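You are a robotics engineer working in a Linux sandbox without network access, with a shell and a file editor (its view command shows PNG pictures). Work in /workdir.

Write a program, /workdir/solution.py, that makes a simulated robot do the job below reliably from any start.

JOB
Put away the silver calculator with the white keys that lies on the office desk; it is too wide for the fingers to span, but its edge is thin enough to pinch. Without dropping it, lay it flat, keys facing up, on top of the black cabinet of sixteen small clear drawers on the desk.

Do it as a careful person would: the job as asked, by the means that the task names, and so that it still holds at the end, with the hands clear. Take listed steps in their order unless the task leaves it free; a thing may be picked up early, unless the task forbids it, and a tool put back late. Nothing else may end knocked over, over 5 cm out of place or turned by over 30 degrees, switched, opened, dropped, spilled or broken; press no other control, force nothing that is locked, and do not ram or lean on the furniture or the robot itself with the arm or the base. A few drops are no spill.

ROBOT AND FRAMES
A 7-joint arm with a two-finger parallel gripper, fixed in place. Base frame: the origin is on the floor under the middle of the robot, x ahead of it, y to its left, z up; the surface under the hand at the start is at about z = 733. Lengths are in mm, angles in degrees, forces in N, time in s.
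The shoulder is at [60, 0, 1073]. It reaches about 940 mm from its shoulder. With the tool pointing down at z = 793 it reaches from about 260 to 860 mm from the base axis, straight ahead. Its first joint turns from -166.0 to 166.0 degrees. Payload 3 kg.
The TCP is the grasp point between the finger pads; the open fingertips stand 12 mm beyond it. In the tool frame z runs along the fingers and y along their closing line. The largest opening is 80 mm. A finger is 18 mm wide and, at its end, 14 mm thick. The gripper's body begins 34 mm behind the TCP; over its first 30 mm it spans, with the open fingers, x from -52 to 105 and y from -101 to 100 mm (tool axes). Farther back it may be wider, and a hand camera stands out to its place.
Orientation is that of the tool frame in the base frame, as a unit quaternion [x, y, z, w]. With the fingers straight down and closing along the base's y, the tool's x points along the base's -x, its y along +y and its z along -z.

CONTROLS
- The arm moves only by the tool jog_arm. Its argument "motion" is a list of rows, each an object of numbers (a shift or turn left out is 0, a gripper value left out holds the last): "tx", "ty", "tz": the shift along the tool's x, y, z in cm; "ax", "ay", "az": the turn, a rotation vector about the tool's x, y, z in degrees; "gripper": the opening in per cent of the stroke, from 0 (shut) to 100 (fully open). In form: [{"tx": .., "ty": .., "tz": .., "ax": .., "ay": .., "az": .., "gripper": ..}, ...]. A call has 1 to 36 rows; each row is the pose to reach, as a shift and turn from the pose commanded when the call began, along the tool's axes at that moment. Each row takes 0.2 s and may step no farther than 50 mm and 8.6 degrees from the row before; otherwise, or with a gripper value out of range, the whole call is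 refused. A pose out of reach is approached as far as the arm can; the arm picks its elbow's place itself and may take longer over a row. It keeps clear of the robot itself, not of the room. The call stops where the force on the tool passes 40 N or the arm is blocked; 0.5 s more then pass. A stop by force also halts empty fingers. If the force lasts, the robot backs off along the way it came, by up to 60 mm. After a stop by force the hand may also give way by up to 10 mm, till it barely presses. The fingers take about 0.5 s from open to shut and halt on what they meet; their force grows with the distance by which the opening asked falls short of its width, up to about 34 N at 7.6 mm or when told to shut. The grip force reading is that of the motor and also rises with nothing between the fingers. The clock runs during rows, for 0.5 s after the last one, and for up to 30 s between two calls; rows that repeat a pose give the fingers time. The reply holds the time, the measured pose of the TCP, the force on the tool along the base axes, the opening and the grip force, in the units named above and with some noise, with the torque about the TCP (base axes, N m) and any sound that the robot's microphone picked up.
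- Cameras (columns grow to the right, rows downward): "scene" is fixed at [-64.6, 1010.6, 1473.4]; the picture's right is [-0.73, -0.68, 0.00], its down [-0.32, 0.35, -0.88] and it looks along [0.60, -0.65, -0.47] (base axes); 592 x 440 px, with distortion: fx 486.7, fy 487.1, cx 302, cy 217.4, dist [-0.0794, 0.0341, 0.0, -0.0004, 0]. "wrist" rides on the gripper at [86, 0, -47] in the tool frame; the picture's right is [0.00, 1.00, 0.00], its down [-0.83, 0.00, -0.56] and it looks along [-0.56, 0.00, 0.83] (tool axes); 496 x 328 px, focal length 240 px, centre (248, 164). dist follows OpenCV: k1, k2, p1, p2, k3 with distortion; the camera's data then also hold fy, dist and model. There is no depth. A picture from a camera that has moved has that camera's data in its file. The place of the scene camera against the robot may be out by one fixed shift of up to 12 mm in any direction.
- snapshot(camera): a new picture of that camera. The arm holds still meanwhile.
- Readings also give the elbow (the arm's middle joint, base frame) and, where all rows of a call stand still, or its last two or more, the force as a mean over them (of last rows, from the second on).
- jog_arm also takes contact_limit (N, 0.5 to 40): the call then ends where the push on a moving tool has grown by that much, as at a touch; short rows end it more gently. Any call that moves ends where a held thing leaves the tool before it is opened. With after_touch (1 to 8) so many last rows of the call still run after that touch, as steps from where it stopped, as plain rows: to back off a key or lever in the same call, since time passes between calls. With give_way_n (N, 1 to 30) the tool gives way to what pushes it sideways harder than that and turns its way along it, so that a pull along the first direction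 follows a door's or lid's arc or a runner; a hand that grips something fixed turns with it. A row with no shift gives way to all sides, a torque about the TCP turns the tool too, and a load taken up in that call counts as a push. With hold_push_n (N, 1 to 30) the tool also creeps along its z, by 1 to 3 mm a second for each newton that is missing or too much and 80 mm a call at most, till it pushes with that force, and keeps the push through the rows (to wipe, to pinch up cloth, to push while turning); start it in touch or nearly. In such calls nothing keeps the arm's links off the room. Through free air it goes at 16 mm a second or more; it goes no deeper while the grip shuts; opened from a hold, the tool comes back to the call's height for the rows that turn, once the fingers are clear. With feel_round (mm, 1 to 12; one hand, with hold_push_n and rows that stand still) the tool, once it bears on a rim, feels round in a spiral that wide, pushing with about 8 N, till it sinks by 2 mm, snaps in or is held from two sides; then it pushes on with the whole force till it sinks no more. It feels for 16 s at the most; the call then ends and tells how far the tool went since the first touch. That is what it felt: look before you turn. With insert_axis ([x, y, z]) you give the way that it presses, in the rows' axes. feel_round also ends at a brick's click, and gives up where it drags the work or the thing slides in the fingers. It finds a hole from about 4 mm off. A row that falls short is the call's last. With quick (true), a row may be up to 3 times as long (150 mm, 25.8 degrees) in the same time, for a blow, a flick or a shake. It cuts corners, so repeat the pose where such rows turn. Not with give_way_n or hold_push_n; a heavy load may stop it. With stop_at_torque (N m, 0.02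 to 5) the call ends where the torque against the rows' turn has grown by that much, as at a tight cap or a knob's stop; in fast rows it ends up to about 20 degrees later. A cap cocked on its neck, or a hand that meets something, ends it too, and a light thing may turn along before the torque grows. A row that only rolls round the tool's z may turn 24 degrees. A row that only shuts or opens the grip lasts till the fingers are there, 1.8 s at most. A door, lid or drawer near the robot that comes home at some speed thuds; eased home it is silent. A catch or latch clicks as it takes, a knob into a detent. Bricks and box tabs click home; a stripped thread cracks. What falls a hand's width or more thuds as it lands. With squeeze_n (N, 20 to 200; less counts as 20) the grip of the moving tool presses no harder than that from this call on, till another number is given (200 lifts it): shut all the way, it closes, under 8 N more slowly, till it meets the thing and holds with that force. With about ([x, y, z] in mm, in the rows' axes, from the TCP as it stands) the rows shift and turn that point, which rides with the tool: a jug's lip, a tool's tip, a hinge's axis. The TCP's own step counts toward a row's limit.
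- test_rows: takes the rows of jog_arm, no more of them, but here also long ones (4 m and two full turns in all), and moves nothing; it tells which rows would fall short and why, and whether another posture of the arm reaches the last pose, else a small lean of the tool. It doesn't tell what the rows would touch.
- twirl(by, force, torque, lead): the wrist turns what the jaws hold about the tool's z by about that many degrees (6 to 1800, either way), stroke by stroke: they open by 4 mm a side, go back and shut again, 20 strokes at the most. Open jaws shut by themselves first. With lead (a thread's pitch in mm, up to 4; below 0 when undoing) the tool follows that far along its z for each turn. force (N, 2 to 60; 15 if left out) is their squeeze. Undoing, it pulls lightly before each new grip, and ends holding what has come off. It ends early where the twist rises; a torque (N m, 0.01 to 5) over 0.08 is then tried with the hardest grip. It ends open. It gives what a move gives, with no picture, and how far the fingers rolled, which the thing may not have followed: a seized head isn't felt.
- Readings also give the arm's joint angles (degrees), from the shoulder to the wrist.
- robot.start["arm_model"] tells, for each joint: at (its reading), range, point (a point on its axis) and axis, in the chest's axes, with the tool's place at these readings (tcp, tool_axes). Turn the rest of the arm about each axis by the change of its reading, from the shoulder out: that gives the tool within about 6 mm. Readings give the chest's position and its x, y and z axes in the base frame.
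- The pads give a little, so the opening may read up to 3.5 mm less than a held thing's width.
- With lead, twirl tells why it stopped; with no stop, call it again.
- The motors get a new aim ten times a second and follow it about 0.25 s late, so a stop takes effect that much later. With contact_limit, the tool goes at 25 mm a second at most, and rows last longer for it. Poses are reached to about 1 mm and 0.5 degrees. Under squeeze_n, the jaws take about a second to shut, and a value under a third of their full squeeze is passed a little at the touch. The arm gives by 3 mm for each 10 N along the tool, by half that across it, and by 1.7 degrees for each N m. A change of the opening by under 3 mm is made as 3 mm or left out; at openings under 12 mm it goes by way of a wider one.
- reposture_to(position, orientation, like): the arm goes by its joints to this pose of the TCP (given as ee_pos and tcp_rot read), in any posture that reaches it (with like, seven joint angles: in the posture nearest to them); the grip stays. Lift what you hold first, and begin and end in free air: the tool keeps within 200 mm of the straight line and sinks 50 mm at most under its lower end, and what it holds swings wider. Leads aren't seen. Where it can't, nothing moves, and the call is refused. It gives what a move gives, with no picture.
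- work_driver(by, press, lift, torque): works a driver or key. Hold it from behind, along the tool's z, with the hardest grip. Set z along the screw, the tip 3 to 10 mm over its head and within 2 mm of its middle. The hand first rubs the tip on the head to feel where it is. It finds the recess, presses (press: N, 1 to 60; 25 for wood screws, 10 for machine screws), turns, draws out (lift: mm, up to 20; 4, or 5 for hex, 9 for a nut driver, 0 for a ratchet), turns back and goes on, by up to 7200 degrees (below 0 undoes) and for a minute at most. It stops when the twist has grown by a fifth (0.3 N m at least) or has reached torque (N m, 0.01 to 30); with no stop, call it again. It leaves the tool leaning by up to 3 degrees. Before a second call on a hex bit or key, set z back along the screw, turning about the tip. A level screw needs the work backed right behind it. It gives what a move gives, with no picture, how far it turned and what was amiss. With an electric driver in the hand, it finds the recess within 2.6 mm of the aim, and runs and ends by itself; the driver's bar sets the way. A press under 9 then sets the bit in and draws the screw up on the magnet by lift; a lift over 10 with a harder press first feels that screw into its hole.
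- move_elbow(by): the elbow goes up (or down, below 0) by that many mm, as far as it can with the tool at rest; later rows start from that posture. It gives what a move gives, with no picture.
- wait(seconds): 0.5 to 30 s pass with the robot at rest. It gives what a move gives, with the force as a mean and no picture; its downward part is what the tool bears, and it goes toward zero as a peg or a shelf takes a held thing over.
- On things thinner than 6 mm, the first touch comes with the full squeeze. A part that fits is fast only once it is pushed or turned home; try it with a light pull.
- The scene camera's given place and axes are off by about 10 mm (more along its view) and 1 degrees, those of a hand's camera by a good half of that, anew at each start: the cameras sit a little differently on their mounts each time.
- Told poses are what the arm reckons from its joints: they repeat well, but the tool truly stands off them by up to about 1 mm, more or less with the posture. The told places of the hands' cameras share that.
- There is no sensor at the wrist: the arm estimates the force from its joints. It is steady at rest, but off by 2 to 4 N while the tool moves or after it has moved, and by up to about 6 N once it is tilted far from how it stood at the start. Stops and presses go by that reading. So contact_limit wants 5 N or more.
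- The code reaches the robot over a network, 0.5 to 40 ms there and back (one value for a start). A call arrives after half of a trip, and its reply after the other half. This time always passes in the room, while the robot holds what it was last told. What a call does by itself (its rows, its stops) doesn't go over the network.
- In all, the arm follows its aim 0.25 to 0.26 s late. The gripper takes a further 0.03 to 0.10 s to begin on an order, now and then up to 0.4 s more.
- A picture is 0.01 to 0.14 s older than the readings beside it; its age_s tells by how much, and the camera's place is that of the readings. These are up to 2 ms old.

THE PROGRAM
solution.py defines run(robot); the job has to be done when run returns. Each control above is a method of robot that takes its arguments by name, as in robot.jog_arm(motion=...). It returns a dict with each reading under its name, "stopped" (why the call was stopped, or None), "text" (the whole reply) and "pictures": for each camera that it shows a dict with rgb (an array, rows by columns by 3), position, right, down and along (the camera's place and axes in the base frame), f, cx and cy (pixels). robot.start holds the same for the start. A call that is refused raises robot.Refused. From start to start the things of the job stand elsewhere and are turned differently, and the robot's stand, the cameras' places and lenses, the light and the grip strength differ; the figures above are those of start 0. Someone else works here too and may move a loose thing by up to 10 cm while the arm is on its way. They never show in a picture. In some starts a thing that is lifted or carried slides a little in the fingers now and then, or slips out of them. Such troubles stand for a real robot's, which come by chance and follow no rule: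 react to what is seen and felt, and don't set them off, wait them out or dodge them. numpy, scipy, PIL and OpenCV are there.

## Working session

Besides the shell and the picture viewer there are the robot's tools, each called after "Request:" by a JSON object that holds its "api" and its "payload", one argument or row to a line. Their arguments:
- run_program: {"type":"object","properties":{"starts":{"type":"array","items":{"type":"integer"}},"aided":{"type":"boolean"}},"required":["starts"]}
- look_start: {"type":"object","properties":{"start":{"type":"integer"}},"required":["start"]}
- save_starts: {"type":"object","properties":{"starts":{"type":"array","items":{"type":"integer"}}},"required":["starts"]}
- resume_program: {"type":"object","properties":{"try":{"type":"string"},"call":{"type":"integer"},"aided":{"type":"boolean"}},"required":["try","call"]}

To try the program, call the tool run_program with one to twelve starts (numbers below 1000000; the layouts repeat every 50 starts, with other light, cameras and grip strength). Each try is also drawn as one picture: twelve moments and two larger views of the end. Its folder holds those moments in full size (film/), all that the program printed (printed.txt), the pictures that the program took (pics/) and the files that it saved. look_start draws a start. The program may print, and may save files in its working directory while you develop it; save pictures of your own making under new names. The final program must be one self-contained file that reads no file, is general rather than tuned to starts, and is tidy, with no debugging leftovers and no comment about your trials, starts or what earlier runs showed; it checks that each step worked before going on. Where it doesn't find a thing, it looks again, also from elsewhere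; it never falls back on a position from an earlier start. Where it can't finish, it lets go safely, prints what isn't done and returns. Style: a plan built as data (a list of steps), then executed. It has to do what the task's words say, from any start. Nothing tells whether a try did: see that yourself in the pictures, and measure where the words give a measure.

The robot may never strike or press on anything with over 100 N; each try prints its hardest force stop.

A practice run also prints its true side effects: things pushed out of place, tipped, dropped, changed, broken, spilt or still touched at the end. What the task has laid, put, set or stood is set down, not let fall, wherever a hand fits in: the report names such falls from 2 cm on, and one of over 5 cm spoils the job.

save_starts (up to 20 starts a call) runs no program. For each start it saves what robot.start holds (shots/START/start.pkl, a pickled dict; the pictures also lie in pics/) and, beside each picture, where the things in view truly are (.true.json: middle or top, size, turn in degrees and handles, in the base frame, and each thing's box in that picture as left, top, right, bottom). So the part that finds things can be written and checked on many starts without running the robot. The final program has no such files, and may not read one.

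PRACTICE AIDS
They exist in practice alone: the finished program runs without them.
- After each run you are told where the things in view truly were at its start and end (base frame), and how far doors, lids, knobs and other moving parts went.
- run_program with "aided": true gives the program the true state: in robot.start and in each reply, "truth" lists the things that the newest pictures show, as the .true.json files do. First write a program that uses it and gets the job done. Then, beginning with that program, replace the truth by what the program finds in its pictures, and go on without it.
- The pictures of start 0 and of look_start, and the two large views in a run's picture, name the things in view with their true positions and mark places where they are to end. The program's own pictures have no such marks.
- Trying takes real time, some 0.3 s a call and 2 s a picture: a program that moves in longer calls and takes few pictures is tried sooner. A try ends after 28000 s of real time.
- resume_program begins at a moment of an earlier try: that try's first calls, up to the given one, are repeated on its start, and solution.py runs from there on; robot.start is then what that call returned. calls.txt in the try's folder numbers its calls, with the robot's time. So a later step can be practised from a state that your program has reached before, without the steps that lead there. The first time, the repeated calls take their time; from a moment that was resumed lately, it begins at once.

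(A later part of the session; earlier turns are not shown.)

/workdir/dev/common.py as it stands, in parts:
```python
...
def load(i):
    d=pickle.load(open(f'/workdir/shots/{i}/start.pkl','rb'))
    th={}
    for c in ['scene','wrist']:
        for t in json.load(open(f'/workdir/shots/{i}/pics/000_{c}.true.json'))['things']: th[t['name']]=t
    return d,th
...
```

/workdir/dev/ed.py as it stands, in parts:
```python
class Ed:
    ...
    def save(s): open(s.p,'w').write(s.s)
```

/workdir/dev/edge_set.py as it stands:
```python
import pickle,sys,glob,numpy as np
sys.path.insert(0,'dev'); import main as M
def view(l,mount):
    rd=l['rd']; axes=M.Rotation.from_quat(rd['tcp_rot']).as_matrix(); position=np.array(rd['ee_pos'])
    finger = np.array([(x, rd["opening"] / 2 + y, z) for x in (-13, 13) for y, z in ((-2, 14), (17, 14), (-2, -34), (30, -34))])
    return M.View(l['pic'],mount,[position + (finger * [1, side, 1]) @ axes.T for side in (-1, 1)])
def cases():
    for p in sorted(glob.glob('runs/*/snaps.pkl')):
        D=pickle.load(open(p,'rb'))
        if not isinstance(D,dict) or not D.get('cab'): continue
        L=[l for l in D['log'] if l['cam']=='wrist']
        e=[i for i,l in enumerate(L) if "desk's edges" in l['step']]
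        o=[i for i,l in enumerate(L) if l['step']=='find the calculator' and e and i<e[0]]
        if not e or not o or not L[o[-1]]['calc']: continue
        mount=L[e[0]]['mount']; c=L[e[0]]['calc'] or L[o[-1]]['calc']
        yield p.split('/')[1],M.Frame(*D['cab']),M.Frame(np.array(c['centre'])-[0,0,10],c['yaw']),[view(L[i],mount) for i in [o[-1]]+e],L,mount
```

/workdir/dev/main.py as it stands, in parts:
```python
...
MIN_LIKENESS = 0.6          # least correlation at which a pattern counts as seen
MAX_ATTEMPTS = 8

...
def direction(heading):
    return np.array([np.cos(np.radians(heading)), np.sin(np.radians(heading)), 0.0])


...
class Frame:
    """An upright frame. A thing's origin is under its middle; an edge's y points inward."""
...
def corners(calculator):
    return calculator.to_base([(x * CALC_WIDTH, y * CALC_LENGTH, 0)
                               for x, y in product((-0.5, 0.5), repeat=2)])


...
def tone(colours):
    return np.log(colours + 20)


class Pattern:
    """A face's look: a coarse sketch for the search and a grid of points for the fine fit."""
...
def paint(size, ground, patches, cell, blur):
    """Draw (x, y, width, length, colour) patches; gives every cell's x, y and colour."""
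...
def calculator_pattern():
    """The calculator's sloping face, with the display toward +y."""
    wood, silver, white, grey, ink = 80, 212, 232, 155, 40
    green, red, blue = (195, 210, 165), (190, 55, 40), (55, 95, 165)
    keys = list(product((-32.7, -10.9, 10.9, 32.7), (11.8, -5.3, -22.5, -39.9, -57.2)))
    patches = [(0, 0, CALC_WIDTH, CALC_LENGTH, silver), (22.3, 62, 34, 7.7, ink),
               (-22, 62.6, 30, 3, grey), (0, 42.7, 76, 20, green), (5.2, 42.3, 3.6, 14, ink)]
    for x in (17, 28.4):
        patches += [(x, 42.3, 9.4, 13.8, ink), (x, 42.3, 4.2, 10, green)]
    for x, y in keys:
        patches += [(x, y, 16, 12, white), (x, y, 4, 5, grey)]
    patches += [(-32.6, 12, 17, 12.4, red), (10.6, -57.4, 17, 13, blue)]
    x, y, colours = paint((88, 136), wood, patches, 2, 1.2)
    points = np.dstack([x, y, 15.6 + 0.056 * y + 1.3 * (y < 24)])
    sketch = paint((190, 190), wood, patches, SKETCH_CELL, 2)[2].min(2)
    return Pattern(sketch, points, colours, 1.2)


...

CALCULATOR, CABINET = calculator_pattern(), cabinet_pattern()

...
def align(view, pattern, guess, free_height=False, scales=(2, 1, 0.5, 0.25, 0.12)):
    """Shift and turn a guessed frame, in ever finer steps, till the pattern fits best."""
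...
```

View /workdir/runs/033_start49/film.png

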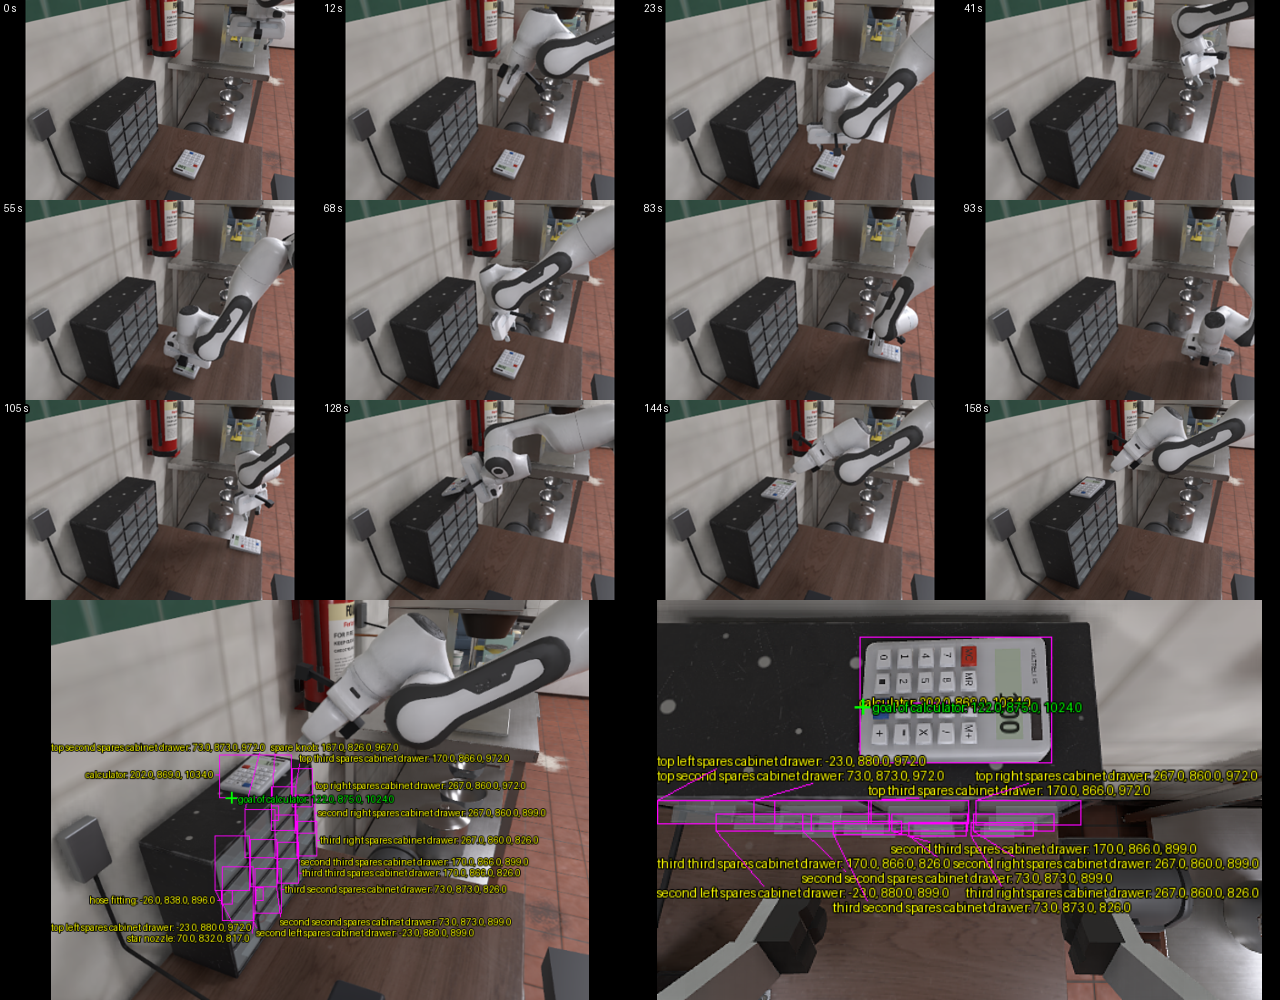

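Request:
{"api": "run_program", "payload": {
  "starts": [542,519,623,708,831,937,1013],
  "aided": false
}}

```text
start 542: the program ran to its end; ended at 146 s after 78 calls; force stops 0; side effects: none; picture: runs/034_start542/film.png
truly, at the start (base frame, mm): calculator middle [525.0, 126.0, 734.0], turned 145.0 degrees; spares cabinet top top [669.0, 591.0, 1024.0], turned -43.0 degrees
truly, at the end (base frame, mm): calculator middle [728.0, 534.0, 1034.0], turned 47.0 degrees; spares cabinet top top [669.0, 591.0, 1024.0], turned -43.0 degrees; top third spares cabinet drawer middle [701.0, 555.0, 972.0], slid to 0.0 (shut 0.0, open 125.0); top right spares cabinet drawer middle [772.0, 489.0, 972.0], slid to 0.0 (shut 0.0, open 125.0); top second spares cabinet drawer middle [630.0, 621.0, 972.0], slid to 0.0 (shut 0.0, open 125.0); second third spares cabinet drawer middle [701.0, 555.0, 899.0], slid to 0.0 (shut 0.0, open 125.0); second right spares cabinet drawer middle [772.0, 489.0, 899.0], slid to 0.0 (shut 0.0, open 125.0); second second spares cabinet drawer middle [630.0, 621.0, 899.0], slid to 0.0 (shut 0.0, open 125.0); top left spares cabinet drawer middle [559.0, 687.0, 972.0], slid to 0.0 (shut 0.0, open 125.0); third third spares cabinet drawer middle [701.0, 555.0, 826.0], slid to 0.0 (shut 0.0, open 125.0); third right spares cabinet drawer middle [772.0, 489.0, 826.0], slid to 0.0 (shut 0.0, open 125.0); second left spares cabinet drawer middle [559.0, 687.0, 899.0], slid to 0.0 (shut 0.0, open 125.0); third second spares cabinet drawer middle [630.0, 621.0, 826.0], slid to 0.0 (shut 0.0, open 125.0); third left spares cabinet drawer middle [559.0, 687.0, 826.0], slid to 0.0 (shut 0.0, open 125.0); bottom third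 spares cabinet drawer middle [701.0, 555.0, 753.0], slid to 0.0 (shut 0.0, open 125.0); bottom right spares cabinet drawer middle [772.0, 489.0, 753.0], slid to 0.0 (shut 0.0, open 125.0)
truly, parts that move: top second spares cabinet drawer slides from 0 (shut) to 125 (open) mm: 0 at the start, 0 to 0 on the way, 0 at the end; top third spares cabinet drawer slides from 0 (shut) to 125 (open) mm: 0 at the start, 0 to 0 on the way, 0 at the end; top left spares cabinet drawer slides from 0 (shut) to 125 (open) mm: 0 at the start, 0 to 0 on the way, 0 at the end; top right spares cabinet drawer slides from 0 (shut) to 125 (open) mm: 0 at the start, 0 to 0 on the way, 0 at the end; second second spares cabinet drawer slides from 0 (shut) to 125 (open) mm: 0 at the start, 0 to 0 on the way, 0 at the end; second third spares cabinet drawer slides from 0 (shut) to 125 (open) mm: 0 at the start, 0 to 0 on the way, 0 at the end; second left spares cabinet drawer slides from 0 (shut) to 125 (open) mm: 0 at the start, 0 to 0 on the way, 0 at the end; second right spares cabinet drawer slides from 0 (shut) to 125 (open) mm: 0 at the start, 0 to 0 on the way, 0 at the end
The calculator lies flat, keys up, on top of the cabinet.

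start 519: the program ran to its end; ended at 176 s after 109 calls; force stops 0; side effects: none; picture: runs/034_start519/film.png
truly, at the start (base frame, mm): calculator middle [230.0, 390.0, 737.0], turned 129.0 degrees; spares cabinet top top [85.0, 873.0, 1027.0], turned -2.0 degrees; spare knob middle [132.0, 826.0, 970.0], turned -25.0 degrees; top right spares cabinet drawer middle [231.0, 864.0, 975.0], slid to 0.0 (shut 0.0, open 125.0); top third spares cabinet drawer middle [134.0, 866.0, 975.0], slid to 0.0 (shut 0.0, open 125.0)
truly, at the end (base frame, mm): calculator middle [230.0, 390.0, 737.0], turned 129.0 degrees; spares cabinet top top [85.0, 873.0, 1027.0], turned -2.0 degrees; bill lamp switch middle [-196.0, 478.0, 873.0], turned to -25.0 degrees (shut -25.0, open 25.0)
truly, parts that move: top right spares cabinet drawer slides from 0 (shut) to 125 (open) mm: 0 at the start, 0 to 0 on the way, 0 at the end; top third spares cabinet drawer slides from 0 (shut) to 125 (open) mm: 0 at the start, 0 to 0 on the way, 0 at the end; top second spares cabinet drawer slides from 0 (shut) to 125 (open) mm: 0 at the start, 0 to 0 on the way, 0 at the end; top left spares cabinet drawer slides from 0 (shut) to 125 (open) mm: 0 at the start, 0 to 0 on the way, 0 at the end; second second spares cabinet drawer slides from 0 (shut) to 125 (open) mm: 0 at the start, 0 to 0 on the way, 0 at the end; second third spares cabinet drawer slides from 0 (shut) to 125 (open) mm: 0 at the start, 0 to 0 on the way, 0 at the end; bill lamp switch turns from -25 (shut) to 25 (open) degrees: -25 at the start, -25 to -25 on the way, -25 at the end; second left spares cabinet drawer slides from 0 (shut) to 125 (open) mm: 0 at the start, 0 to 0 on the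 way, 0 at the end
Could not line the calculator up with the edge: the calculator has been moved
Could not line the calculator up with the edge: the calculator has been moved
Could not line the calculator up with the edge: the calculator has been moved
Could not line the calculator up with the edge: the calculator has been moved
Could not line the calculator up with the edge: the calculator has been moved
Could not line the calculator up with the edge: the calculator has been moved
Could not line the calculator up with the edge: the calculator has been moved
Could not line the calculator up with the edge: the calculator has been moved
Not done: line the calculator up with the edge; push it part way over the edge; pinch its overhanging side; lift it; carry it to the cabinet; set it down across the top's front edge; push it fully onto the top

start 623: the program ran to its end; ended at 154 s after 84 calls; force stops 0; side effects: none; picture: runs/034_start623/film.png
truly, at the start (base frame, mm): calculator middle [435.0, 67.0, 744.0], turned -164.0 degrees; spares cabinet top top [706.0, 549.0, 1034.0], turned -48.0 degrees
truly, at the end (base frame, mm): calculator middle [760.0, 488.0, 1044.0], turned 42.0 degrees; spares cabinet top top [706.0, 549.0, 1034.0], turned -48.0 degrees; top third spares cabinet drawer middle [735.0, 509.0, 982.0], slid to 0.0 (shut 0.0, open 125.0); top right spares cabinet drawer middle [800.0, 438.0, 982.0], slid to 0.0 (shut 0.0, open 125.0); top second spares cabinet drawer middle [670.0, 581.0, 982.0], slid to 0.0 (shut 0.0, open 125.0); second third spares cabinet drawer middle [735.0, 509.0, 909.0], slid to 0.0 (shut 0.0, open 125.0); second right spares cabinet drawer middle [800.0, 438.0, 909.0], slid to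 0.0 (shut 0.0, open 125.0); second second spares cabinet drawer middle [670.0, 581.0, 909.0], slid to 0.0 (shut 0.0, open 125.0); top left spares cabinet drawer middle [604.0, 653.0, 982.0], slid to 0.0 (shut 0.0, open 125.0); third third spares cabinet drawer middle [735.0, 509.0, 836.0], slid to 0.0 (shut 0.0, open 125.0); third right spares cabinet drawer middle [800.0, 438.0, 836.0], slid to 0.0 (shut 0.0, open 125.0); second left spares cabinet drawer middle [604.0, 653.0, 909.0], slid to 0.0 (shut 0.0, open 125.0); third second spares cabinet drawer middle [670.0, 581.0, 836.0], slid to 0.0 (shut 0.0, open 125.0); third left spares cabinet drawer middle [604.0, 653.0, 836.0], slid to 0.0 (shut 0.0, open 125.0); bottom third spares cabinet drawer middle [735.0, 509.0, 763.0], slid to 0.0 (shut 0.0, open 125.0); bottom right spares cabinet drawer middle [800.0, 438.0, 763.0], slid to 0.0 (shut 0.0, open 125.0)
truly, parts that move: top third spares cabinet drawer slides from 0 (shut) to 125 (open) mm: 0 at the start, 0 to 0 on the way, 0 at the end; top second spares cabinet drawer slides from 0 (shut) to 125 (open) mm: 0 at the start, 0 to 0 on the way, 0 at the end; top right spares cabinet drawer slides from 0 (shut) to 125 (open) mm: 0 at the start, 0 to 0 on the way, 0 at the end; top left spares cabinet drawer slides from 0 (shut) to 125 (open) mm: 0 at the start, 0 to 0 on the way, 0 at the end; second third spares cabinet drawer slides from 0 (shut) to 125 (open) mm: 0 at the start, 0 to 0 on the way, 0 at the end; second second spares cabinet drawer slides from 0 (shut) to 125 (open) mm: 0 at the start, 0 to 0 on the way, 0 at the end; second right spares cabinet drawer slides from 0 (shut) to 125 (open) mm: 0 at the start, 0 to 0 on the way, 0 at the end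; second left spares cabinet drawer slides from 0 (shut) to 125 (open) mm: 0 at the start, 0 to 0 on the way, 0 at the end
The calculator lies flat, keys up, on top of the cabinet.

start 708: the program ran to its end; ended at 147 s after 84 calls; force stops 0; side effects: none; picture: runs/034_start708/film.png
truly, at the start (base frame, mm): calculator middle [585.0, 116.0, 741.0], turned 174.0 degrees; spares cabinet top top [874.0, 186.0, 1031.0], turned -93.0 degrees
truly, at the end (base frame, mm): calculator middle [877.0, 267.0, 1041.0], turned -3.0 degrees; spares cabinet top top [874.0, 186.0, 1031.0], turned -93.0 degrees; top second spares cabinet drawer middle [871.0, 235.0, 979.0], slid to 0.0 (shut 0.0, open 125.0); top left spares cabinet drawer middle [875.0, 332.0, 979.0], slid to 0.0 (shut 0.0, open 125.0); top third spares cabinet drawer middle [866.0, 138.0, 979.0], slid to 0.0 (shut 0.0, open 125.0); second second spares cabinet drawer middle [871.0, 235.0, 906.0], slid to 0.0 (shut 0.0, open 125.0); second left spares cabinet drawer middle [875.0, 332.0, 906.0], slid to 0.0 (shut 0.0, open 125.0); second third spares cabinet drawer middle [866.0, 138.0, 906.0], slid to 0.0 (shut 0.0, open 125.0); top right spares cabinet drawer middle [862.0, 41.0, 979.0], slid to 0.0 (shut 0.0, open 125.0); third second spares cabinet drawer middle [871.0, 235.0, 833.0], slid to 0.0 (shut 0.0, open 125.0); third left spares cabinet drawer middle [875.0, 332.0, 833.0], slid to 0.0 (shut 0.0, open 125.0); second right spares cabinet drawer middle [862.0, 41.0, 906.0], slid to 0.0 (shut 0.0, open 125.0); third third spares cabinet drawer middle [866.0, 138.0, 833.0], slid to 0.0 (shut 0.0, open 125.0); third right spares cabinet drawer middle [862.0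, 41.0, 833.0], slid to 0.0 (shut 0.0, open 125.0); bill lamp switch middle [484.0, 475.0, 877.0], turned to -25.0 degrees (shut -25.0, open 25.0); bottom second spares cabinet drawer middle [871.0, 235.0, 760.0], slid to 0.0 (shut 0.0, open 125.0)
truly, parts that move: top second spares cabinet drawer slides from 0 (shut) to 125 (open) mm: 0 at the start, 0 to 0 on the way, 0 at the end; top third spares cabinet drawer slides from 0 (shut) to 125 (open) mm: 0 at the start, 0 to 0 on the way, 0 at the end; top left spares cabinet drawer slides from 0 (shut) to 125 (open) mm: 0 at the start, 0 to 0 on the way, 0 at the end; top right spares cabinet drawer slides from 0 (shut) to 125 (open) mm: 0 at the start, 0 to 0 on the way, 0 at the end; second second spares cabinet drawer slides from 0 (shut) to 125 (open) mm: 0 at the start, 0 to 0 on the way, 0 at the end; second third spares cabinet drawer slides from 0 (shut) to 125 (open) mm: 0 at the start, 0 to 0 on the way, 0 at the end; bill lamp switch turns from -25 (shut) to 25 (open) degrees: -25 at the start, -25 to -25 on the way, -25 at the end; second left spares cabinet drawer slides from 0 (shut) to 125 (open) mm: 0 at the start, 0 to 0 on the way, 0 at the end
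Could not line the calculator up with the edge: the calculator has been moved
The calculator lies flat, keys up, on top of the cabinet.

start 831: the program ran to its end; ended at 153 s after 89 calls; force stops 0; side effects: none; picture: runs/034_start831/film.png
truly, at the start (base frame, mm): calculator middle [57.0, 449.0, 733.0], turned 15.0 degrees; spares cabinet top top [-16.0, 856.0, 1023.0], turned 5.0 degrees
truly, at the end (base frame, mm): calculator middle [63.0, 864.0, 1033.0], turned -84.0 degrees; spares cabinet top top [-16.0, 856.0, 1023.0], turned 5.0 degrees; spare knob middle [36.0, 815.0, 966.0], turned -18.0 degrees; top third spares cabinet drawer middle [32.0, 855.0, 971.0], slid to 0.0 (shut 0.0, open 125.0); top right spares cabinet drawer middle [129.0, 865.0, 971.0], slid to 0.0 (shut 0.0, open 125.0); top second spares cabinet drawer middle [-64.0, 846.0, 971.0], slid to 0.0 (shut 0.0, open 125.0); second third spares cabinet drawer middle [32.0, 855.0, 898.0], slid to 0.0 (shut 0.0, open 125.0); second right spares cabinet drawer middle [129.0, 865.0, 898.0], slid to 0.0 (shut 0.0, open 125.0); second second spares cabinet drawer middle [-64.0, 846.0, 898.0], slid to 0.0 (shut 0.0, open 125.0); top left spares cabinet drawer middle [-161.0, 837.0, 971.0], slid to 0.0 (shut 0.0, open 125.0); third third spares cabinet drawer middle [32.0, 855.0, 825.0], slid to 0.0 (shut 0.0, open 125.0); third right spares cabinet drawer middle [129.0, 865.0, 825.0], slid to 0.0 (shut 0.0, open 125.0); second left spares cabinet drawer middle [-161.0, 837.0, 898.0], slid to 0.0 (shut 0.0, open 125.0); star nozzle middle [-61.0, 805.0, 816.0], turned 59.0 degrees; third second spares cabinet drawer middle [-64.0, 846.0, 825.0], slid to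 0.0 (shut 0.0, open 125.0); third left spares cabinet drawer middle [-161.0, 837.0, 825.0], slid to 0.0 (shut 0.0, open 125.0)
truly, parts that move: top third spares cabinet drawer slides from 0 (shut) to 125 (open) mm: 0 at the start, 0 to 0 on the way, 0 at the end; top second spares cabinet drawer slides from 0 (shut) to 125 (open) mm: 0 at the start, 0 to 0 on the way, 0 at the end; top right spares cabinet drawer slides from 0 (shut) to 125 (open) mm: 0 at the start, 0 to 0 on the way, 0 at the end; top left spares cabinet drawer slides from 0 (shut) to 125 (open) mm: 0 at the start, 0 to 0 on the way, 0 at the end; second third spares cabinet drawer slides from 0 (shut) to 125 (open) mm: 0 at the start, 0 to 0 on the way, 0 at the end; second second spares cabinet drawer slides from 0 (shut) to 125 (open) mm: 0 at the start, 0 to 0 on the way, 0 at the end; second right spares cabinet drawer slides from 0 (shut) to 125 (open) mm: 0 at the start, 0 to 0 on the way, 0 at the end; second left spares cabinet drawer slides from 0 (shut) to 125 (open) mm: 0 at the start, 0 to 0 on the way, 0 at the end
Could not line the calculator up with the edge: the calculator has been moved
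The calculator lies flat, keys up, on top of the cabinet.

start 937: the program ran to its end; ended at 133 s after 73 calls; force stops 0; side effects: none; picture: runs/034_start937/film.png
truly, at the start (base frame, mm): calculator middle [165.0, 645.0, 740.0], turned 53.0 degrees; spares cabinet top top [657.0, 542.0, 1030.0], turned -89.0 degrees; fire extinguisher middle [681.0, 22.0, 1310.0], turned -89.0 degrees
truly, at the end (base frame, mm): calculator middle [658.0, 541.0, 1040.0], turned 1.0 degrees; spares cabinet top top [657.0, 542.0, 1030.0], turned -89.0 degrees; spare knob middle [613.0, 493.0, 973.0], turned -112.0 degrees; top third spares cabinet drawer middle [653.0, 494.0, 978.0], slid to 0.0 (shut 0.0, open 125.0); top second spares cabinet drawer middle [651.0, 590.0, 978.0], slid to 0.0 (shut 0.0, open 125.0); top right spares cabinet drawer middle [656.0, 397.0, 978.0], slid to 0.0 (shut 0.0, open 125.0); top left spares cabinet drawer middle [649.0, 687.0, 978.0], slid to 0.0 (shut 0.0, open 125.0); second third spares cabinet drawer middle [653.0, 494.0, 905.0], slid to 0.0 (shut 0.0, open 125.0); second second spares cabinet drawer middle [651.0, 590.0, 905.0], slid to 0.0 (shut 0.0, open 125.0); hose fitting middle [607.0, 686.0, 902.0], turned -27.0 degrees; second right spares cabinet drawer middle [656.0, 397.0, 905.0], slid to 0.0 (shut 0.0, open 125.0); second left spares cabinet drawer middle [649.0, 687.0, 905.0], slid to 0.0 (shut 0.0, open 125.0); star nozzle middle [610.0, 590.0, 823.0], turned -35.0 degrees; third third spares cabinet drawer middle [653.0, 494.0, 832.0], slid to 0.0 (shut 0.0, open 125.0); third second spares cabinet drawer middle [651.0, 590.0, 832.0], slid to 0.0 (shut 0.0, open 125.0); third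 right spares cabinet drawer middle [656.0, 397.0, 832.0], slid to 0.0 (shut 0.0, open 125.0)
truly, parts that move: top third spares cabinet drawer slides from 0 (shut) to 125 (open) mm: 0 at the start, 0 to 0 on the way, 0 at the end; top second spares cabinet drawer slides from 0 (shut) to 125 (open) mm: 0 at the start, 0 to 0 on the way, 0 at the end; top right spares cabinet drawer slides from 0 (shut) to 125 (open) mm: 0 at the start, 0 to 0 on the way, 0 at the end; top left spares cabinet drawer slides from 0 (shut) to 125 (open) mm: 0 at the start, 0 to 0 on the way, 0 at the end; second third spares cabinet drawer slides from 0 (shut) to 125 (open) mm: 0 at the start, 0 to 0 on the way, 0 at the end; second second spares cabinet drawer slides from 0 (shut) to 125 (open) mm: 0 at the start, 0 to 0 on the way, 0 at the end; second right spares cabinet drawer slides from 0 (shut) to 125 (open) mm: 0 at the start, 0 to 0 on the way, 0 at the end; second left spares cabinet drawer slides from 0 (shut) to 125 (open) mm: 0 at the start, 0 to 0 on the way, 0 at the end
The calculator lies flat, keys up, on top of the cabinet.

start 1013: the program ran to its end; ended at 186 s after 101 calls; force stops 0; side effects: none; picture: runs/034_start1013/film.png
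truly, at the start (base frame, mm): calculator middle [67.0, 350.0, 748.0], turned -170.0 degrees; spares cabinet top top [112.0, 883.0, 1038.0], turned -2.0 degrees
truly, at the end (base frame, mm): calculator middle [191.0, 883.0, 1048.0], turned 89.0 degrees; spares cabinet top top [112.0, 883.0, 1038.0], turned -2.0 degrees; spare knob middle [159.0, 836.0, 981.0], turned -26.0 degrees; top third spares cabinet drawer middle [160.0, 877.0, 986.0], slid to 0.0 (shut 0.0, open 125.0); top right spares cabinet drawer middle [257.0, 873.0, 986.0], slid to 0.0 (shut 0.0, open 125.0); top second spares cabinet drawer middle [63.0, 880.0, 986.0], slid to 0.0 (shut 0.0, open 125.0); second third spares cabinet drawer middle [160.0, 877.0, 913.0], slid to 0.0 (shut 0.0, open 125.0); second right spares cabinet drawer middle [257.0, 873.0, 913.0], slid to 0.0 (shut 0.0, open 125.0); second second spares cabinet drawer middle [63.0, 880.0, 913.0], slid to 0.0 (shut 0.0, open 125.0); top left spares cabinet drawer middle [-34.0, 883.0, 986.0], slid to 0.0 (shut 0.0, open 125.0); third third spares cabinet drawer middle [160.0, 877.0, 840.0], slid to 0.0 (shut 0.0, open 125.0); hose fitting middle [-35.0, 841.0, 910.0], turned 59.0 degrees; third right spares cabinet drawer middle [257.0, 873.0, 840.0], slid to 0.0 (shut 0.0, open 125.0); second left spares cabinet drawer middle [-34.0, 883.0, 913.0], slid to 0.0 (shut 0.0, open 125.0); star nozzle middle [61.0, 839.0, 831.0], turned 52.0 degrees; third second spares cabinet drawer middle [63.0, 880.0, 840.0], slid to 0.0 (shut 0.0, open 125.0)
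truly, parts that move: bill lamp switch turns from -25 (shut) to 25 (open) degrees: -25 at the start, -25 to -25 on the way, -25 at the end; top second spares cabinet drawer slides from 0 (shut) to 125 (open) mm: 0 at the start, 0 to 0 on the way, 0 at the end; top third spares cabinet drawer slides from 0 (shut) to 125 (open) mm: 0 at the start, 0 to 0 on the way, 0 at the end; top left spares cabinet drawer slides from 0 (shut) to 125 (open) mm: 0 at the start, 0 to 0 on the way, 0 at the end; top right spares cabinet drawer slides from 0 (shut) to 125 (open) mm: 0 at the start, 0 to 0 on the way, 0 at the end; second second spares cabinet drawer slides from 0 (shut) to 125 (open) mm: 0 at the start, 0 to 0 on the way, 0 at the end; second third spares cabinet drawer slides from 0 (shut) to 125 (open) mm: 0 at the start, 0 to 0 on the way, 0 at the end; second left spares cabinet drawer slides from 0 (shut) to 125 (open) mm: 0 at the start, 0 to 0 on the way, 0 at the end
Could not line the calculator up with the edge: the calculator has been moved
Could not line the calculator up with the edge: the calculator has been moved
The calculator lies flat, keys up, on top of the cabinet.
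```

```bash
cd /workdir && cat > dev/closeups.py <<'E'
import sys,glob,json
from PIL import Image,ImageDraw
sel=[]
for r,n in zip(sys.argv[1::2],sys.argv[2::2]):
    fs=[f for f in sorted(glob.glob(f'runs/{r}/pics/*_wrist.json')) if json.load(open(f))['position'][2]<850]
    sel+=[(r,f) for f in fs[:int(n)]]
W=Image.new('RGB',(3*496,328*((len(sel)+2)//3)))
for i,(r,f) in enumerate(sel):
    im=Image.open(f[:-4]+'png').convert('RGB'); ImageDraw.Draw(im).text((4,4),r+' '+f[-14:-11],fill='yellow'); W.paste(im,(i%3*496,i//3*328))
W.save('/tmp/c.png')
E
python3 dev/closeups.py 034_start519 2 034_start1013 4 034_start831 2 034_start708 2 033_start46 2
```

```text
(no output)
```

View /tmp/c.png

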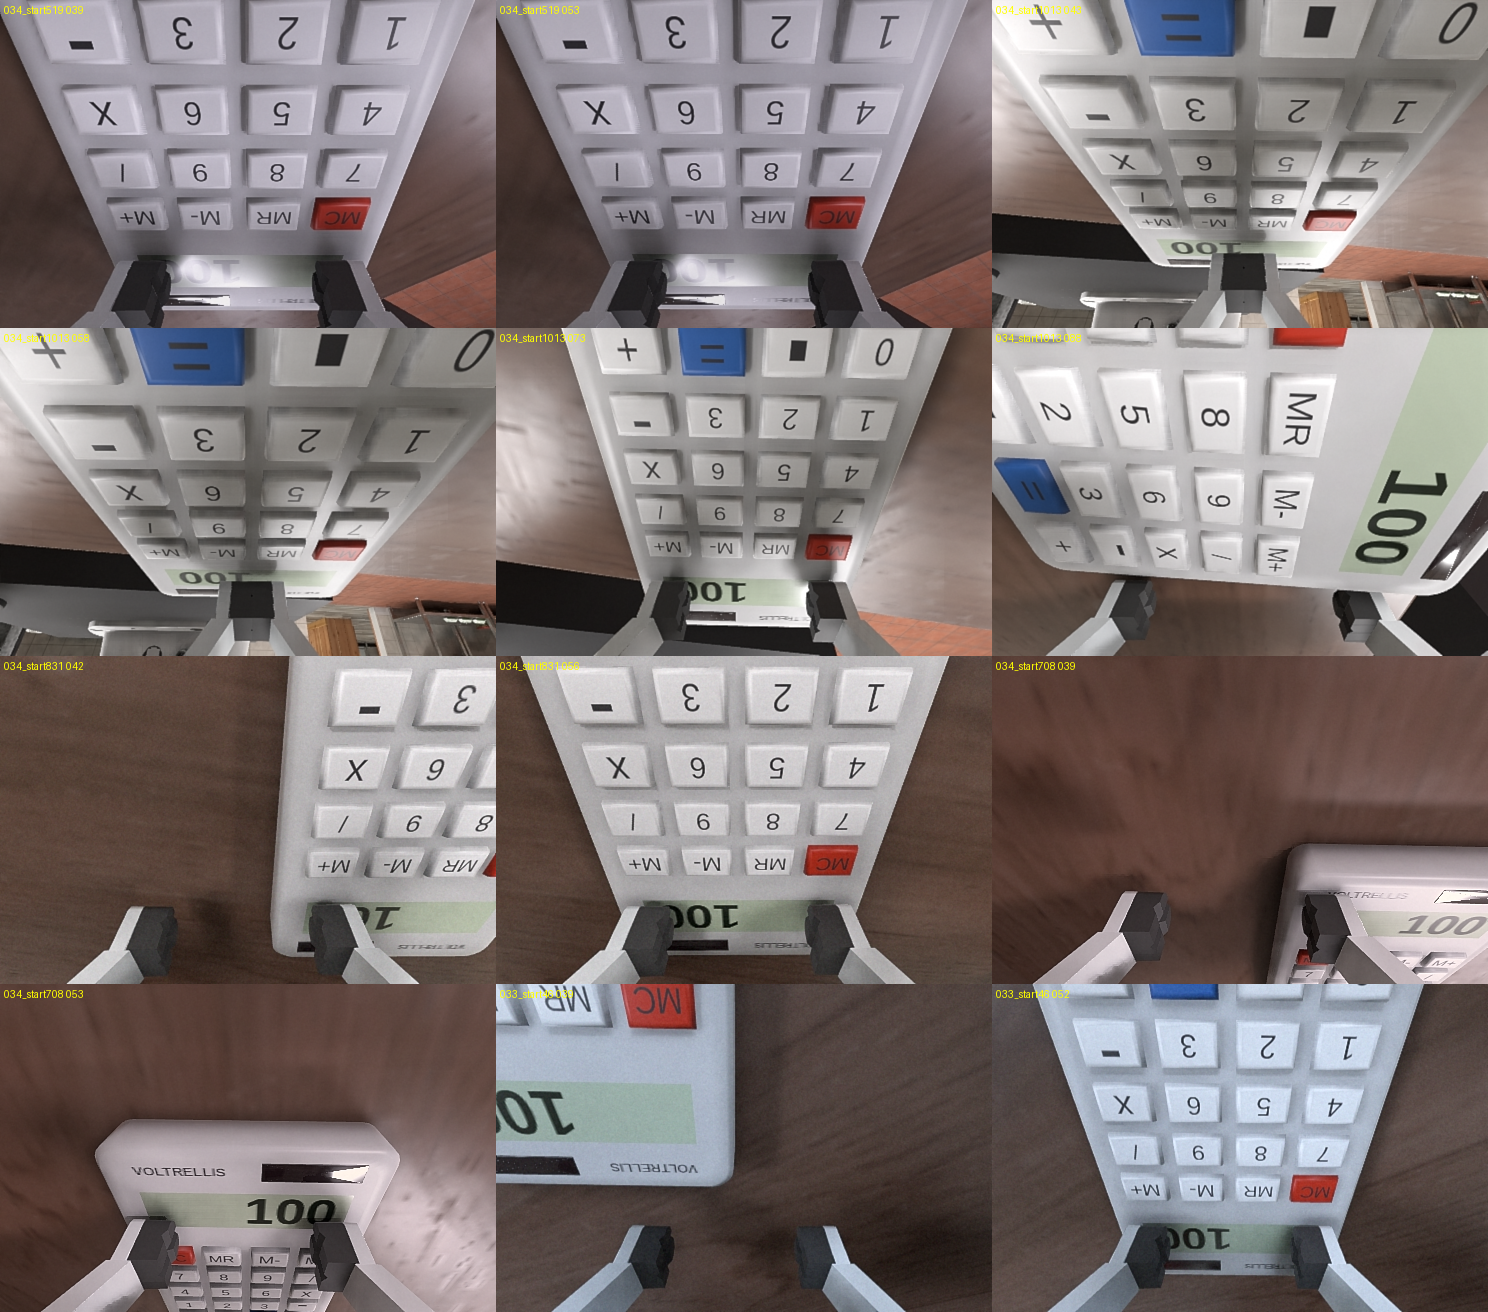

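```bash
cd /workdir && (sed 's/^MAX_ATTEMPTS = 8/MAX_ATTEMPTS = 2/' dev/main.py; cat dev/wrap.py) > solution.py
```

```text
(no output)
```

Request:
{"api": "run_program", "payload": {
  "starts": [519,1013],
  "aided": true
}}

```text
start 519: the program ran to its end; ended at 69 s after 43 calls; force stops 0; side effects: none; picture: runs/035_start519/film.png
truly, at the start (base frame, mm): calculator middle [230.0, 390.0, 737.0], turned 129.0 degrees; spares cabinet top top [85.0, 873.0, 1027.0], turned -2.0 degrees; spare knob middle [132.0, 826.0, 970.0], turned -25.0 degrees; top right spares cabinet drawer middle [231.0, 864.0, 975.0], slid to 0.0 (shut 0.0, open 125.0); top third spares cabinet drawer middle [134.0, 866.0, 975.0], slid to 0.0 (shut 0.0, open 125.0)
truly, at the end (base frame, mm): calculator middle [196.0, 434.0, 737.0], turned 129.0 degrees; spares cabinet top top [85.0, 873.0, 1027.0], turned -2.0 degrees; bill lamp switch middle [-196.0, 478.0, 873.0], turned to -25.0 degrees (shut -25.0, open 25.0)
truly, parts that move: top right spares cabinet drawer slides from 0 (shut) to 125 (open) mm: 0 at the start, 0 to 0 on the way, 0 at the end; top third spares cabinet drawer slides from 0 (shut) to 125 (open) mm: 0 at the start, 0 to 0 on the way, 0 at the end; top second spares cabinet drawer slides from 0 (shut) to 125 (open) mm: 0 at the start, 0 to 0 on the way, 0 at the end; top left spares cabinet drawer slides from 0 (shut) to 125 (open) mm: 0 at the start, 0 to 0 on the way, 0 at the end; second second spares cabinet drawer slides from 0 (shut) to 125 (open) mm: 0 at the start, 0 to 0 on the way, 0 at the end; second third spares cabinet drawer slides from 0 (shut) to 125 (open) mm: 0 at the start, 0 to 0 on the way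, 0 at the end; bill lamp switch turns from -25 (shut) to 25 (open) degrees: -25 at the start, -25 to -25 on the way, -25 at the end; second left spares cabinet drawer slides from 0 (shut) to 125 (open) mm: 0 at the start, 0 to 0 on the way, 0 at the end
Could not line the calculator up with the edge: the calculator has been moved
Could not line the calculator up with the edge: the calculator has been moved
Not done: line the calculator up with the edge; push it part way over the edge; pinch its overhanging side; lift it; carry it to the cabinet; set it down across the top's front edge; push it fully onto the top

start 1013: the program ran to its end; ended at 166 s after 96 calls; force stops 1, the hardest at 49 N; side effects: none; picture: runs/035_start1013/film.png
truly, at the start (base frame, mm): calculator middle [67.0, 350.0, 748.0], turned -170.0 degrees; spares cabinet top top [112.0, 883.0, 1038.0], turned -2.0 degrees
truly, at the end (base frame, mm): calculator middle [190.0, 882.0, 1048.0], turned 87.0 degrees; spares cabinet top top [112.0, 883.0, 1038.0], turned -2.0 degrees; spare knob middle [159.0, 836.0, 981.0], turned -26.0 degrees; top third spares cabinet drawer middle [160.0, 877.0, 986.0], slid to 0.0 (shut 0.0, open 125.0); top right spares cabinet drawer middle [257.0, 873.0, 986.0], slid to 0.0 (shut 0.0, open 125.0); top second spares cabinet drawer middle [63.0, 880.0, 986.0], slid to 0.0 (shut 0.0, open 125.0); second third spares cabinet drawer middle [160.0, 877.0, 913.0], slid to 0.0 (shut 0.0, open 125.0); second right spares cabinet drawer middle [257.0, 873.0, 913.0], slid to 0.0 (shut 0.0, open 125.0); second second spares cabinet drawer middle [63.0, 880.0, 913.0], slid to 0.0 (shut 0.0, open 125.0); top left spares cabinet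 drawer middle [-34.0, 883.0, 986.0], slid to 0.0 (shut 0.0, open 125.0); third third spares cabinet drawer middle [160.0, 877.0, 840.0], slid to 0.0 (shut 0.0, open 125.0); hose fitting middle [-35.0, 841.0, 910.0], turned 59.0 degrees; third right spares cabinet drawer middle [257.0, 873.0, 840.0], slid to 0.0 (shut 0.0, open 125.0); second left spares cabinet drawer middle [-34.0, 883.0, 913.0], slid to 0.0 (shut 0.0, open 125.0); star nozzle middle [61.0, 839.0, 831.0], turned 52.0 degrees; third second spares cabinet drawer middle [63.0, 880.0, 840.0], slid to 0.0 (shut 0.0, open 125.0)
truly, parts that move: bill lamp switch turns from -25 (shut) to 25 (open) degrees: -25 at the start, -25 to -25 on the way, -25 at the end; top second spares cabinet drawer slides from 0 (shut) to 125 (open) mm: 0 at the start, 0 to 0 on the way, 0 at the end; top third spares cabinet drawer slides from 0 (shut) to 125 (open) mm: 0 at the start, 0 to 0 on the way, 0 at the end; top left spares cabinet drawer slides from 0 (shut) to 125 (open) mm: 0 at the start, 0 to 0 on the way, 0 at the end; top right spares cabinet drawer slides from 0 (shut) to 125 (open) mm: 0 at the start, 0 to 0 on the way, 0 at the end; second second spares cabinet drawer slides from 0 (shut) to 125 (open) mm: 0 at the start, 0 to 0 on the way, 0 at the end; second third spares cabinet drawer slides from 0 (shut) to 125 (open) mm: 0 at the start, 0 to 0 on the way, 0 at the end; second left spares cabinet drawer slides from 0 (shut) to 125 (open) mm: 0 at the start, 0 to 0 on the way, 0 at the end
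Could not line the calculator up with the edge: the calculator has been moved
The calculator lies flat, keys up, on top of the cabinet.
```

```bash
cd /workdir && cp dev/main.py solution.py; for s in 519 1013; do grep -E "match calc|TROUBLE|mount" runs/035_start$s/log.txt | tr -s ' ' | head -12; done
```

```text
 match calc 0.93 [230.1 385.6 734. ] 130.0
 mount [1.32, 0.8, 9.24, -0.31, -0.12, 0.21] 0.46
 match calc 0.93 [229.2 388.8 728. ] 129.8
 match calc 0.18 [219.6 370.9 728. ] 122.0
 TROUBLE the calculator has been moved
 match calc 0.93 [196. 434.1 728. ] 129.6
 match calc 0.93 [196.1 434. 728. ] 129.6
 match calc 0.37 [198.2 436.5 728. ] 123.6
 TROUBLE the calculator has been moved
 match calc 0.92 [ 63.3 348.1 733. ] -170.8
 match calc 0.93 [ 58.5 349.9 729.3] -169.9
 mount [-3.05, -5.82, -11.28, -0.89, -0.38, -0.87] 0.56
 match calc 0.94 [ 66.7 348.9 739.3] -169.0
 match calc 0.08 [ 72.7 367.8 739.3] -167.0
 TROUBLE the calculator has been moved
 match calc 0.94 [126.9 373.1 739.3] -168.5
 match calc 0.93 [127. 372.2 739.3] -168.5
 match calc 0.70 [125.2 371.7 739.3] -168.1
 match calc 0.94 [279.6 356.1 739.3] 178.8
 match calc 0.79 [280.7 357. 739.3] 178.8
 match calc 0.94 [336.8 355.6 739.3] -179.9
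```

```bash
cd /workdir && cat > dev/confirm_set.py <<'E'
from edge_set import *
S=[]
fr=lambda c:M.Frame(np.array(c['centre'])-[0,0,9.3],c['yaw'])
for name,cab,calc,vs,L,mount in cases():
    if int(name[:3])<14: continue
    for p,l in zip(L,L[1:]):
        if not p['calc'] or not any(k in l['step'] for k in ('line the','part way','fully')): continue
        f=fr(p['calc'])
        if l['rd']['ee_pos'][2]-f.origin[2]>50: continue
        b=M.align(view(p,mount),M.CALCULATOR,M.Frame([*f.origin[:2],cab.origin[2]+300*(f.origin[2]>900)],f.yaw)).frame
        mv=np.linalg.norm(fr(l['calc']).origin-f.origin) if l['calc'] else 99
        S.append((name,l,mount,(b.origin,b.yaw),mv))
pickle.dump(S,open('/tmp/confirm.pkl','wb')); print(len(S),sorted(round(s[4]) for s in S if s[4]>3))
E
python3 dev/confirm_set.py
cat > dev/confirm_test.py <<'E'
from edge_set import *
from multiprocessing import Pool
np.set_printoptions(suppress=True,precision=2,linewidth=200)
S=pickle.load(open('/tmp/confirm.pkl','rb')); src=open('dev/main.py').read()
def variant(hue,keypad,size=(88,136),blur=1.2):
    t=src.replace("    return np.log(colours + 20)",f"    t=np.log(colours + 20); return t+{hue}*(t-t.mean(-1,keepdims=True))").replace("paint((88, 136), wood, patches, 2, 1.2)",f"paint({size}, wood, patches, 2, {blur})")
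    t=t.replace("return Pattern(sketch, points, colours, 1.2)",f"k=y[:,0]<{keypad}; return Pattern(sketch, points[k], colours[k], {blur})")
    g={}; exec(t,g); return g
V={'now':variant(0,99),'hue2':variant(2,99),'hue4':variant(4,99),'keys':variant(0,26),'keys hue2':variant(2,26),'nosolar hue4':variant(4,55),'keys hue2 b2':variant(2,26,blur=2.0)}
def one(i):
    name,l,mount,b,mv=S[i]; v=view(l,mount); rng=np.random.default_rng(i); out=[]
    bs=[M.Frame(*b),M.Frame(b[0]+rng.uniform(20,70)*M.direction(rng.uniform(0,360)),b[1])]
    for g in V.values():
        r=[]
        for f in bs:
            m=g['align'](v,g['CALCULATOR'],f,scales=(2,1,.5)); r+=[m.score,np.abs(M.corners(m.frame)-M.corners(f)).max()]
        out.append(r)
    return out
with Pool(4) as p: R=np.array(p.map(one,range(len(S))))
mv=np.array([s[4] for s in S]); ok=mv<3; pickle.dump(R,open('/tmp/confirmR.pkl','wb'))
for j,k in enumerate(V):
    r=R[:,j]; print(k,'\n  true low',np.sort(r[ok,0])[:5],'far',np.sort(r[ok,1])[-5:],'\n  real neg',np.sort(np.where(r[:,1]<10,r[:,0],0)[mv>12])[-4:],'fake neg',np.sort(np.where(r[ok,3]<10,r[ok,2],0))[-7:])
E
time OMP_NUM_THREADS=1 python3 dev/confirm_test.py; grep -B4 -A2 "40 N\|passed" runs/035_start1013/log.txt | tr -s ' ' | cut -c1-230 | head -12
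```

```text
282 [51, 56, 59, 61, 61, 61, 63, 64, 65, 70, 71, 72, 76, 87, 90, 91, 92, 93, 97, 97, 97, 99]
now 
  true low [0.36 0.39 0.4  0.42 0.44] far [ 5.48  6.03  7.95  8.6  11.61] 
  real neg [0.13 0.14 0.2  0.3 ] fake neg [0.23 0.25 0.3  0.31 0.32 0.37 0.39]
hue2 
  true low [0.49 0.54 0.57 0.59 0.59] far [5.04 5.08 5.48 8.6  9.88] 
  real neg [0.01 0.07 0.13 0.23] fake neg [0.14 0.15 0.17 0.17 0.18 0.24 0.3 ]
hue4 
  true low [0.53 0.6  0.64 0.64 0.64] far [4.68 4.69 5.48 7.97 9.88] 
  real neg [0.   0.01 0.06 0.18] fake neg [0.12 0.15 0.16 0.2  0.23 0.24 0.31]
keys 
  true low [0.   0.33 0.33 0.34 0.36] far [11.81 12.31 16.09 17.3  20.42] 
  real neg [0.   0.04 0.09 0.4 ] fake neg [0.28 0.29 0.29 0.32 0.34 0.39 0.4 ]
keys hue2 
  true low [0.01 0.39 0.41 0.42 0.43] far [ 9.88  9.98 12.98 17.45 30.3 ] 
  real neg [0.   0.   0.03 0.14] fake neg [0.18 0.19 0.2  0.29 0.31 0.33 0.4 ]
nosolar hue4 
  true low [0.46 0.53 0.57 0.61 0.62] far [4.43 6.67 8.6  9.62 9.88] 
  real neg [0.   0.06 0.09 0.22] fake neg [0.14 0.16 0.19 0.2  0.21 0.23 0.27]
keys hue2 b2 
  true low [0.05 0.34 0.36 0.38 0.38] far [ 9.19 13.51 16.5  18.12 20.18] 
  real neg [0.   0.   0.06 0.14] fake neg [0.16 0.17 0.2  0.21 0.25 0.29 0.34]
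 reposture_to 75.0 [133.6, 338.6, 789.6] F [0.4, 0.2, -0.2] op 0.0 17.9 q [ 4 26 58 157 -70 23 -154] 
 jog_arm 76.5 [133.6, 338.7, 789.6] F [0.4, 0.3, -0.2] op 52.2 0.0 q [ 4 26 58 157 -70 23 -154] 
 jog_arm 77.7 [134.1, 338.9, 772.8] F [-0.6, 0.0, -0.5] op 52.2 0.1 q [ 8 29 52 155 -76 23 -150] 
 match calc 0.70 [125.2 371.7 739.3] -168.1
 jog_arm 81.0 [134.4, 338.6, 769.0] F [1.5, -0.6, -0.1] op 52.2 0.1 q [ 9 30 51 155 -77 23 -149] stopped in row 9: the force on the tool passed its limit at 49 N (the readings are from after the stop); the commanded pose is now th
 jog_arm 84.5 [279.7, 322.3, 768.8] F [-3.0, 2.6, 12.7] op 52.0 0.1 q [ -4 30 46 149 -68 23 -164] 
 jog_arm 85.7 [280.7, 320.3, 834.8] F [-0.4, 0.0, -1.6] op 52.2 0.1 q [ -25 20 71 155 -46 26 -181] 
real	2m50.505s
user	4m35.025s
sys	1m0.355s
```

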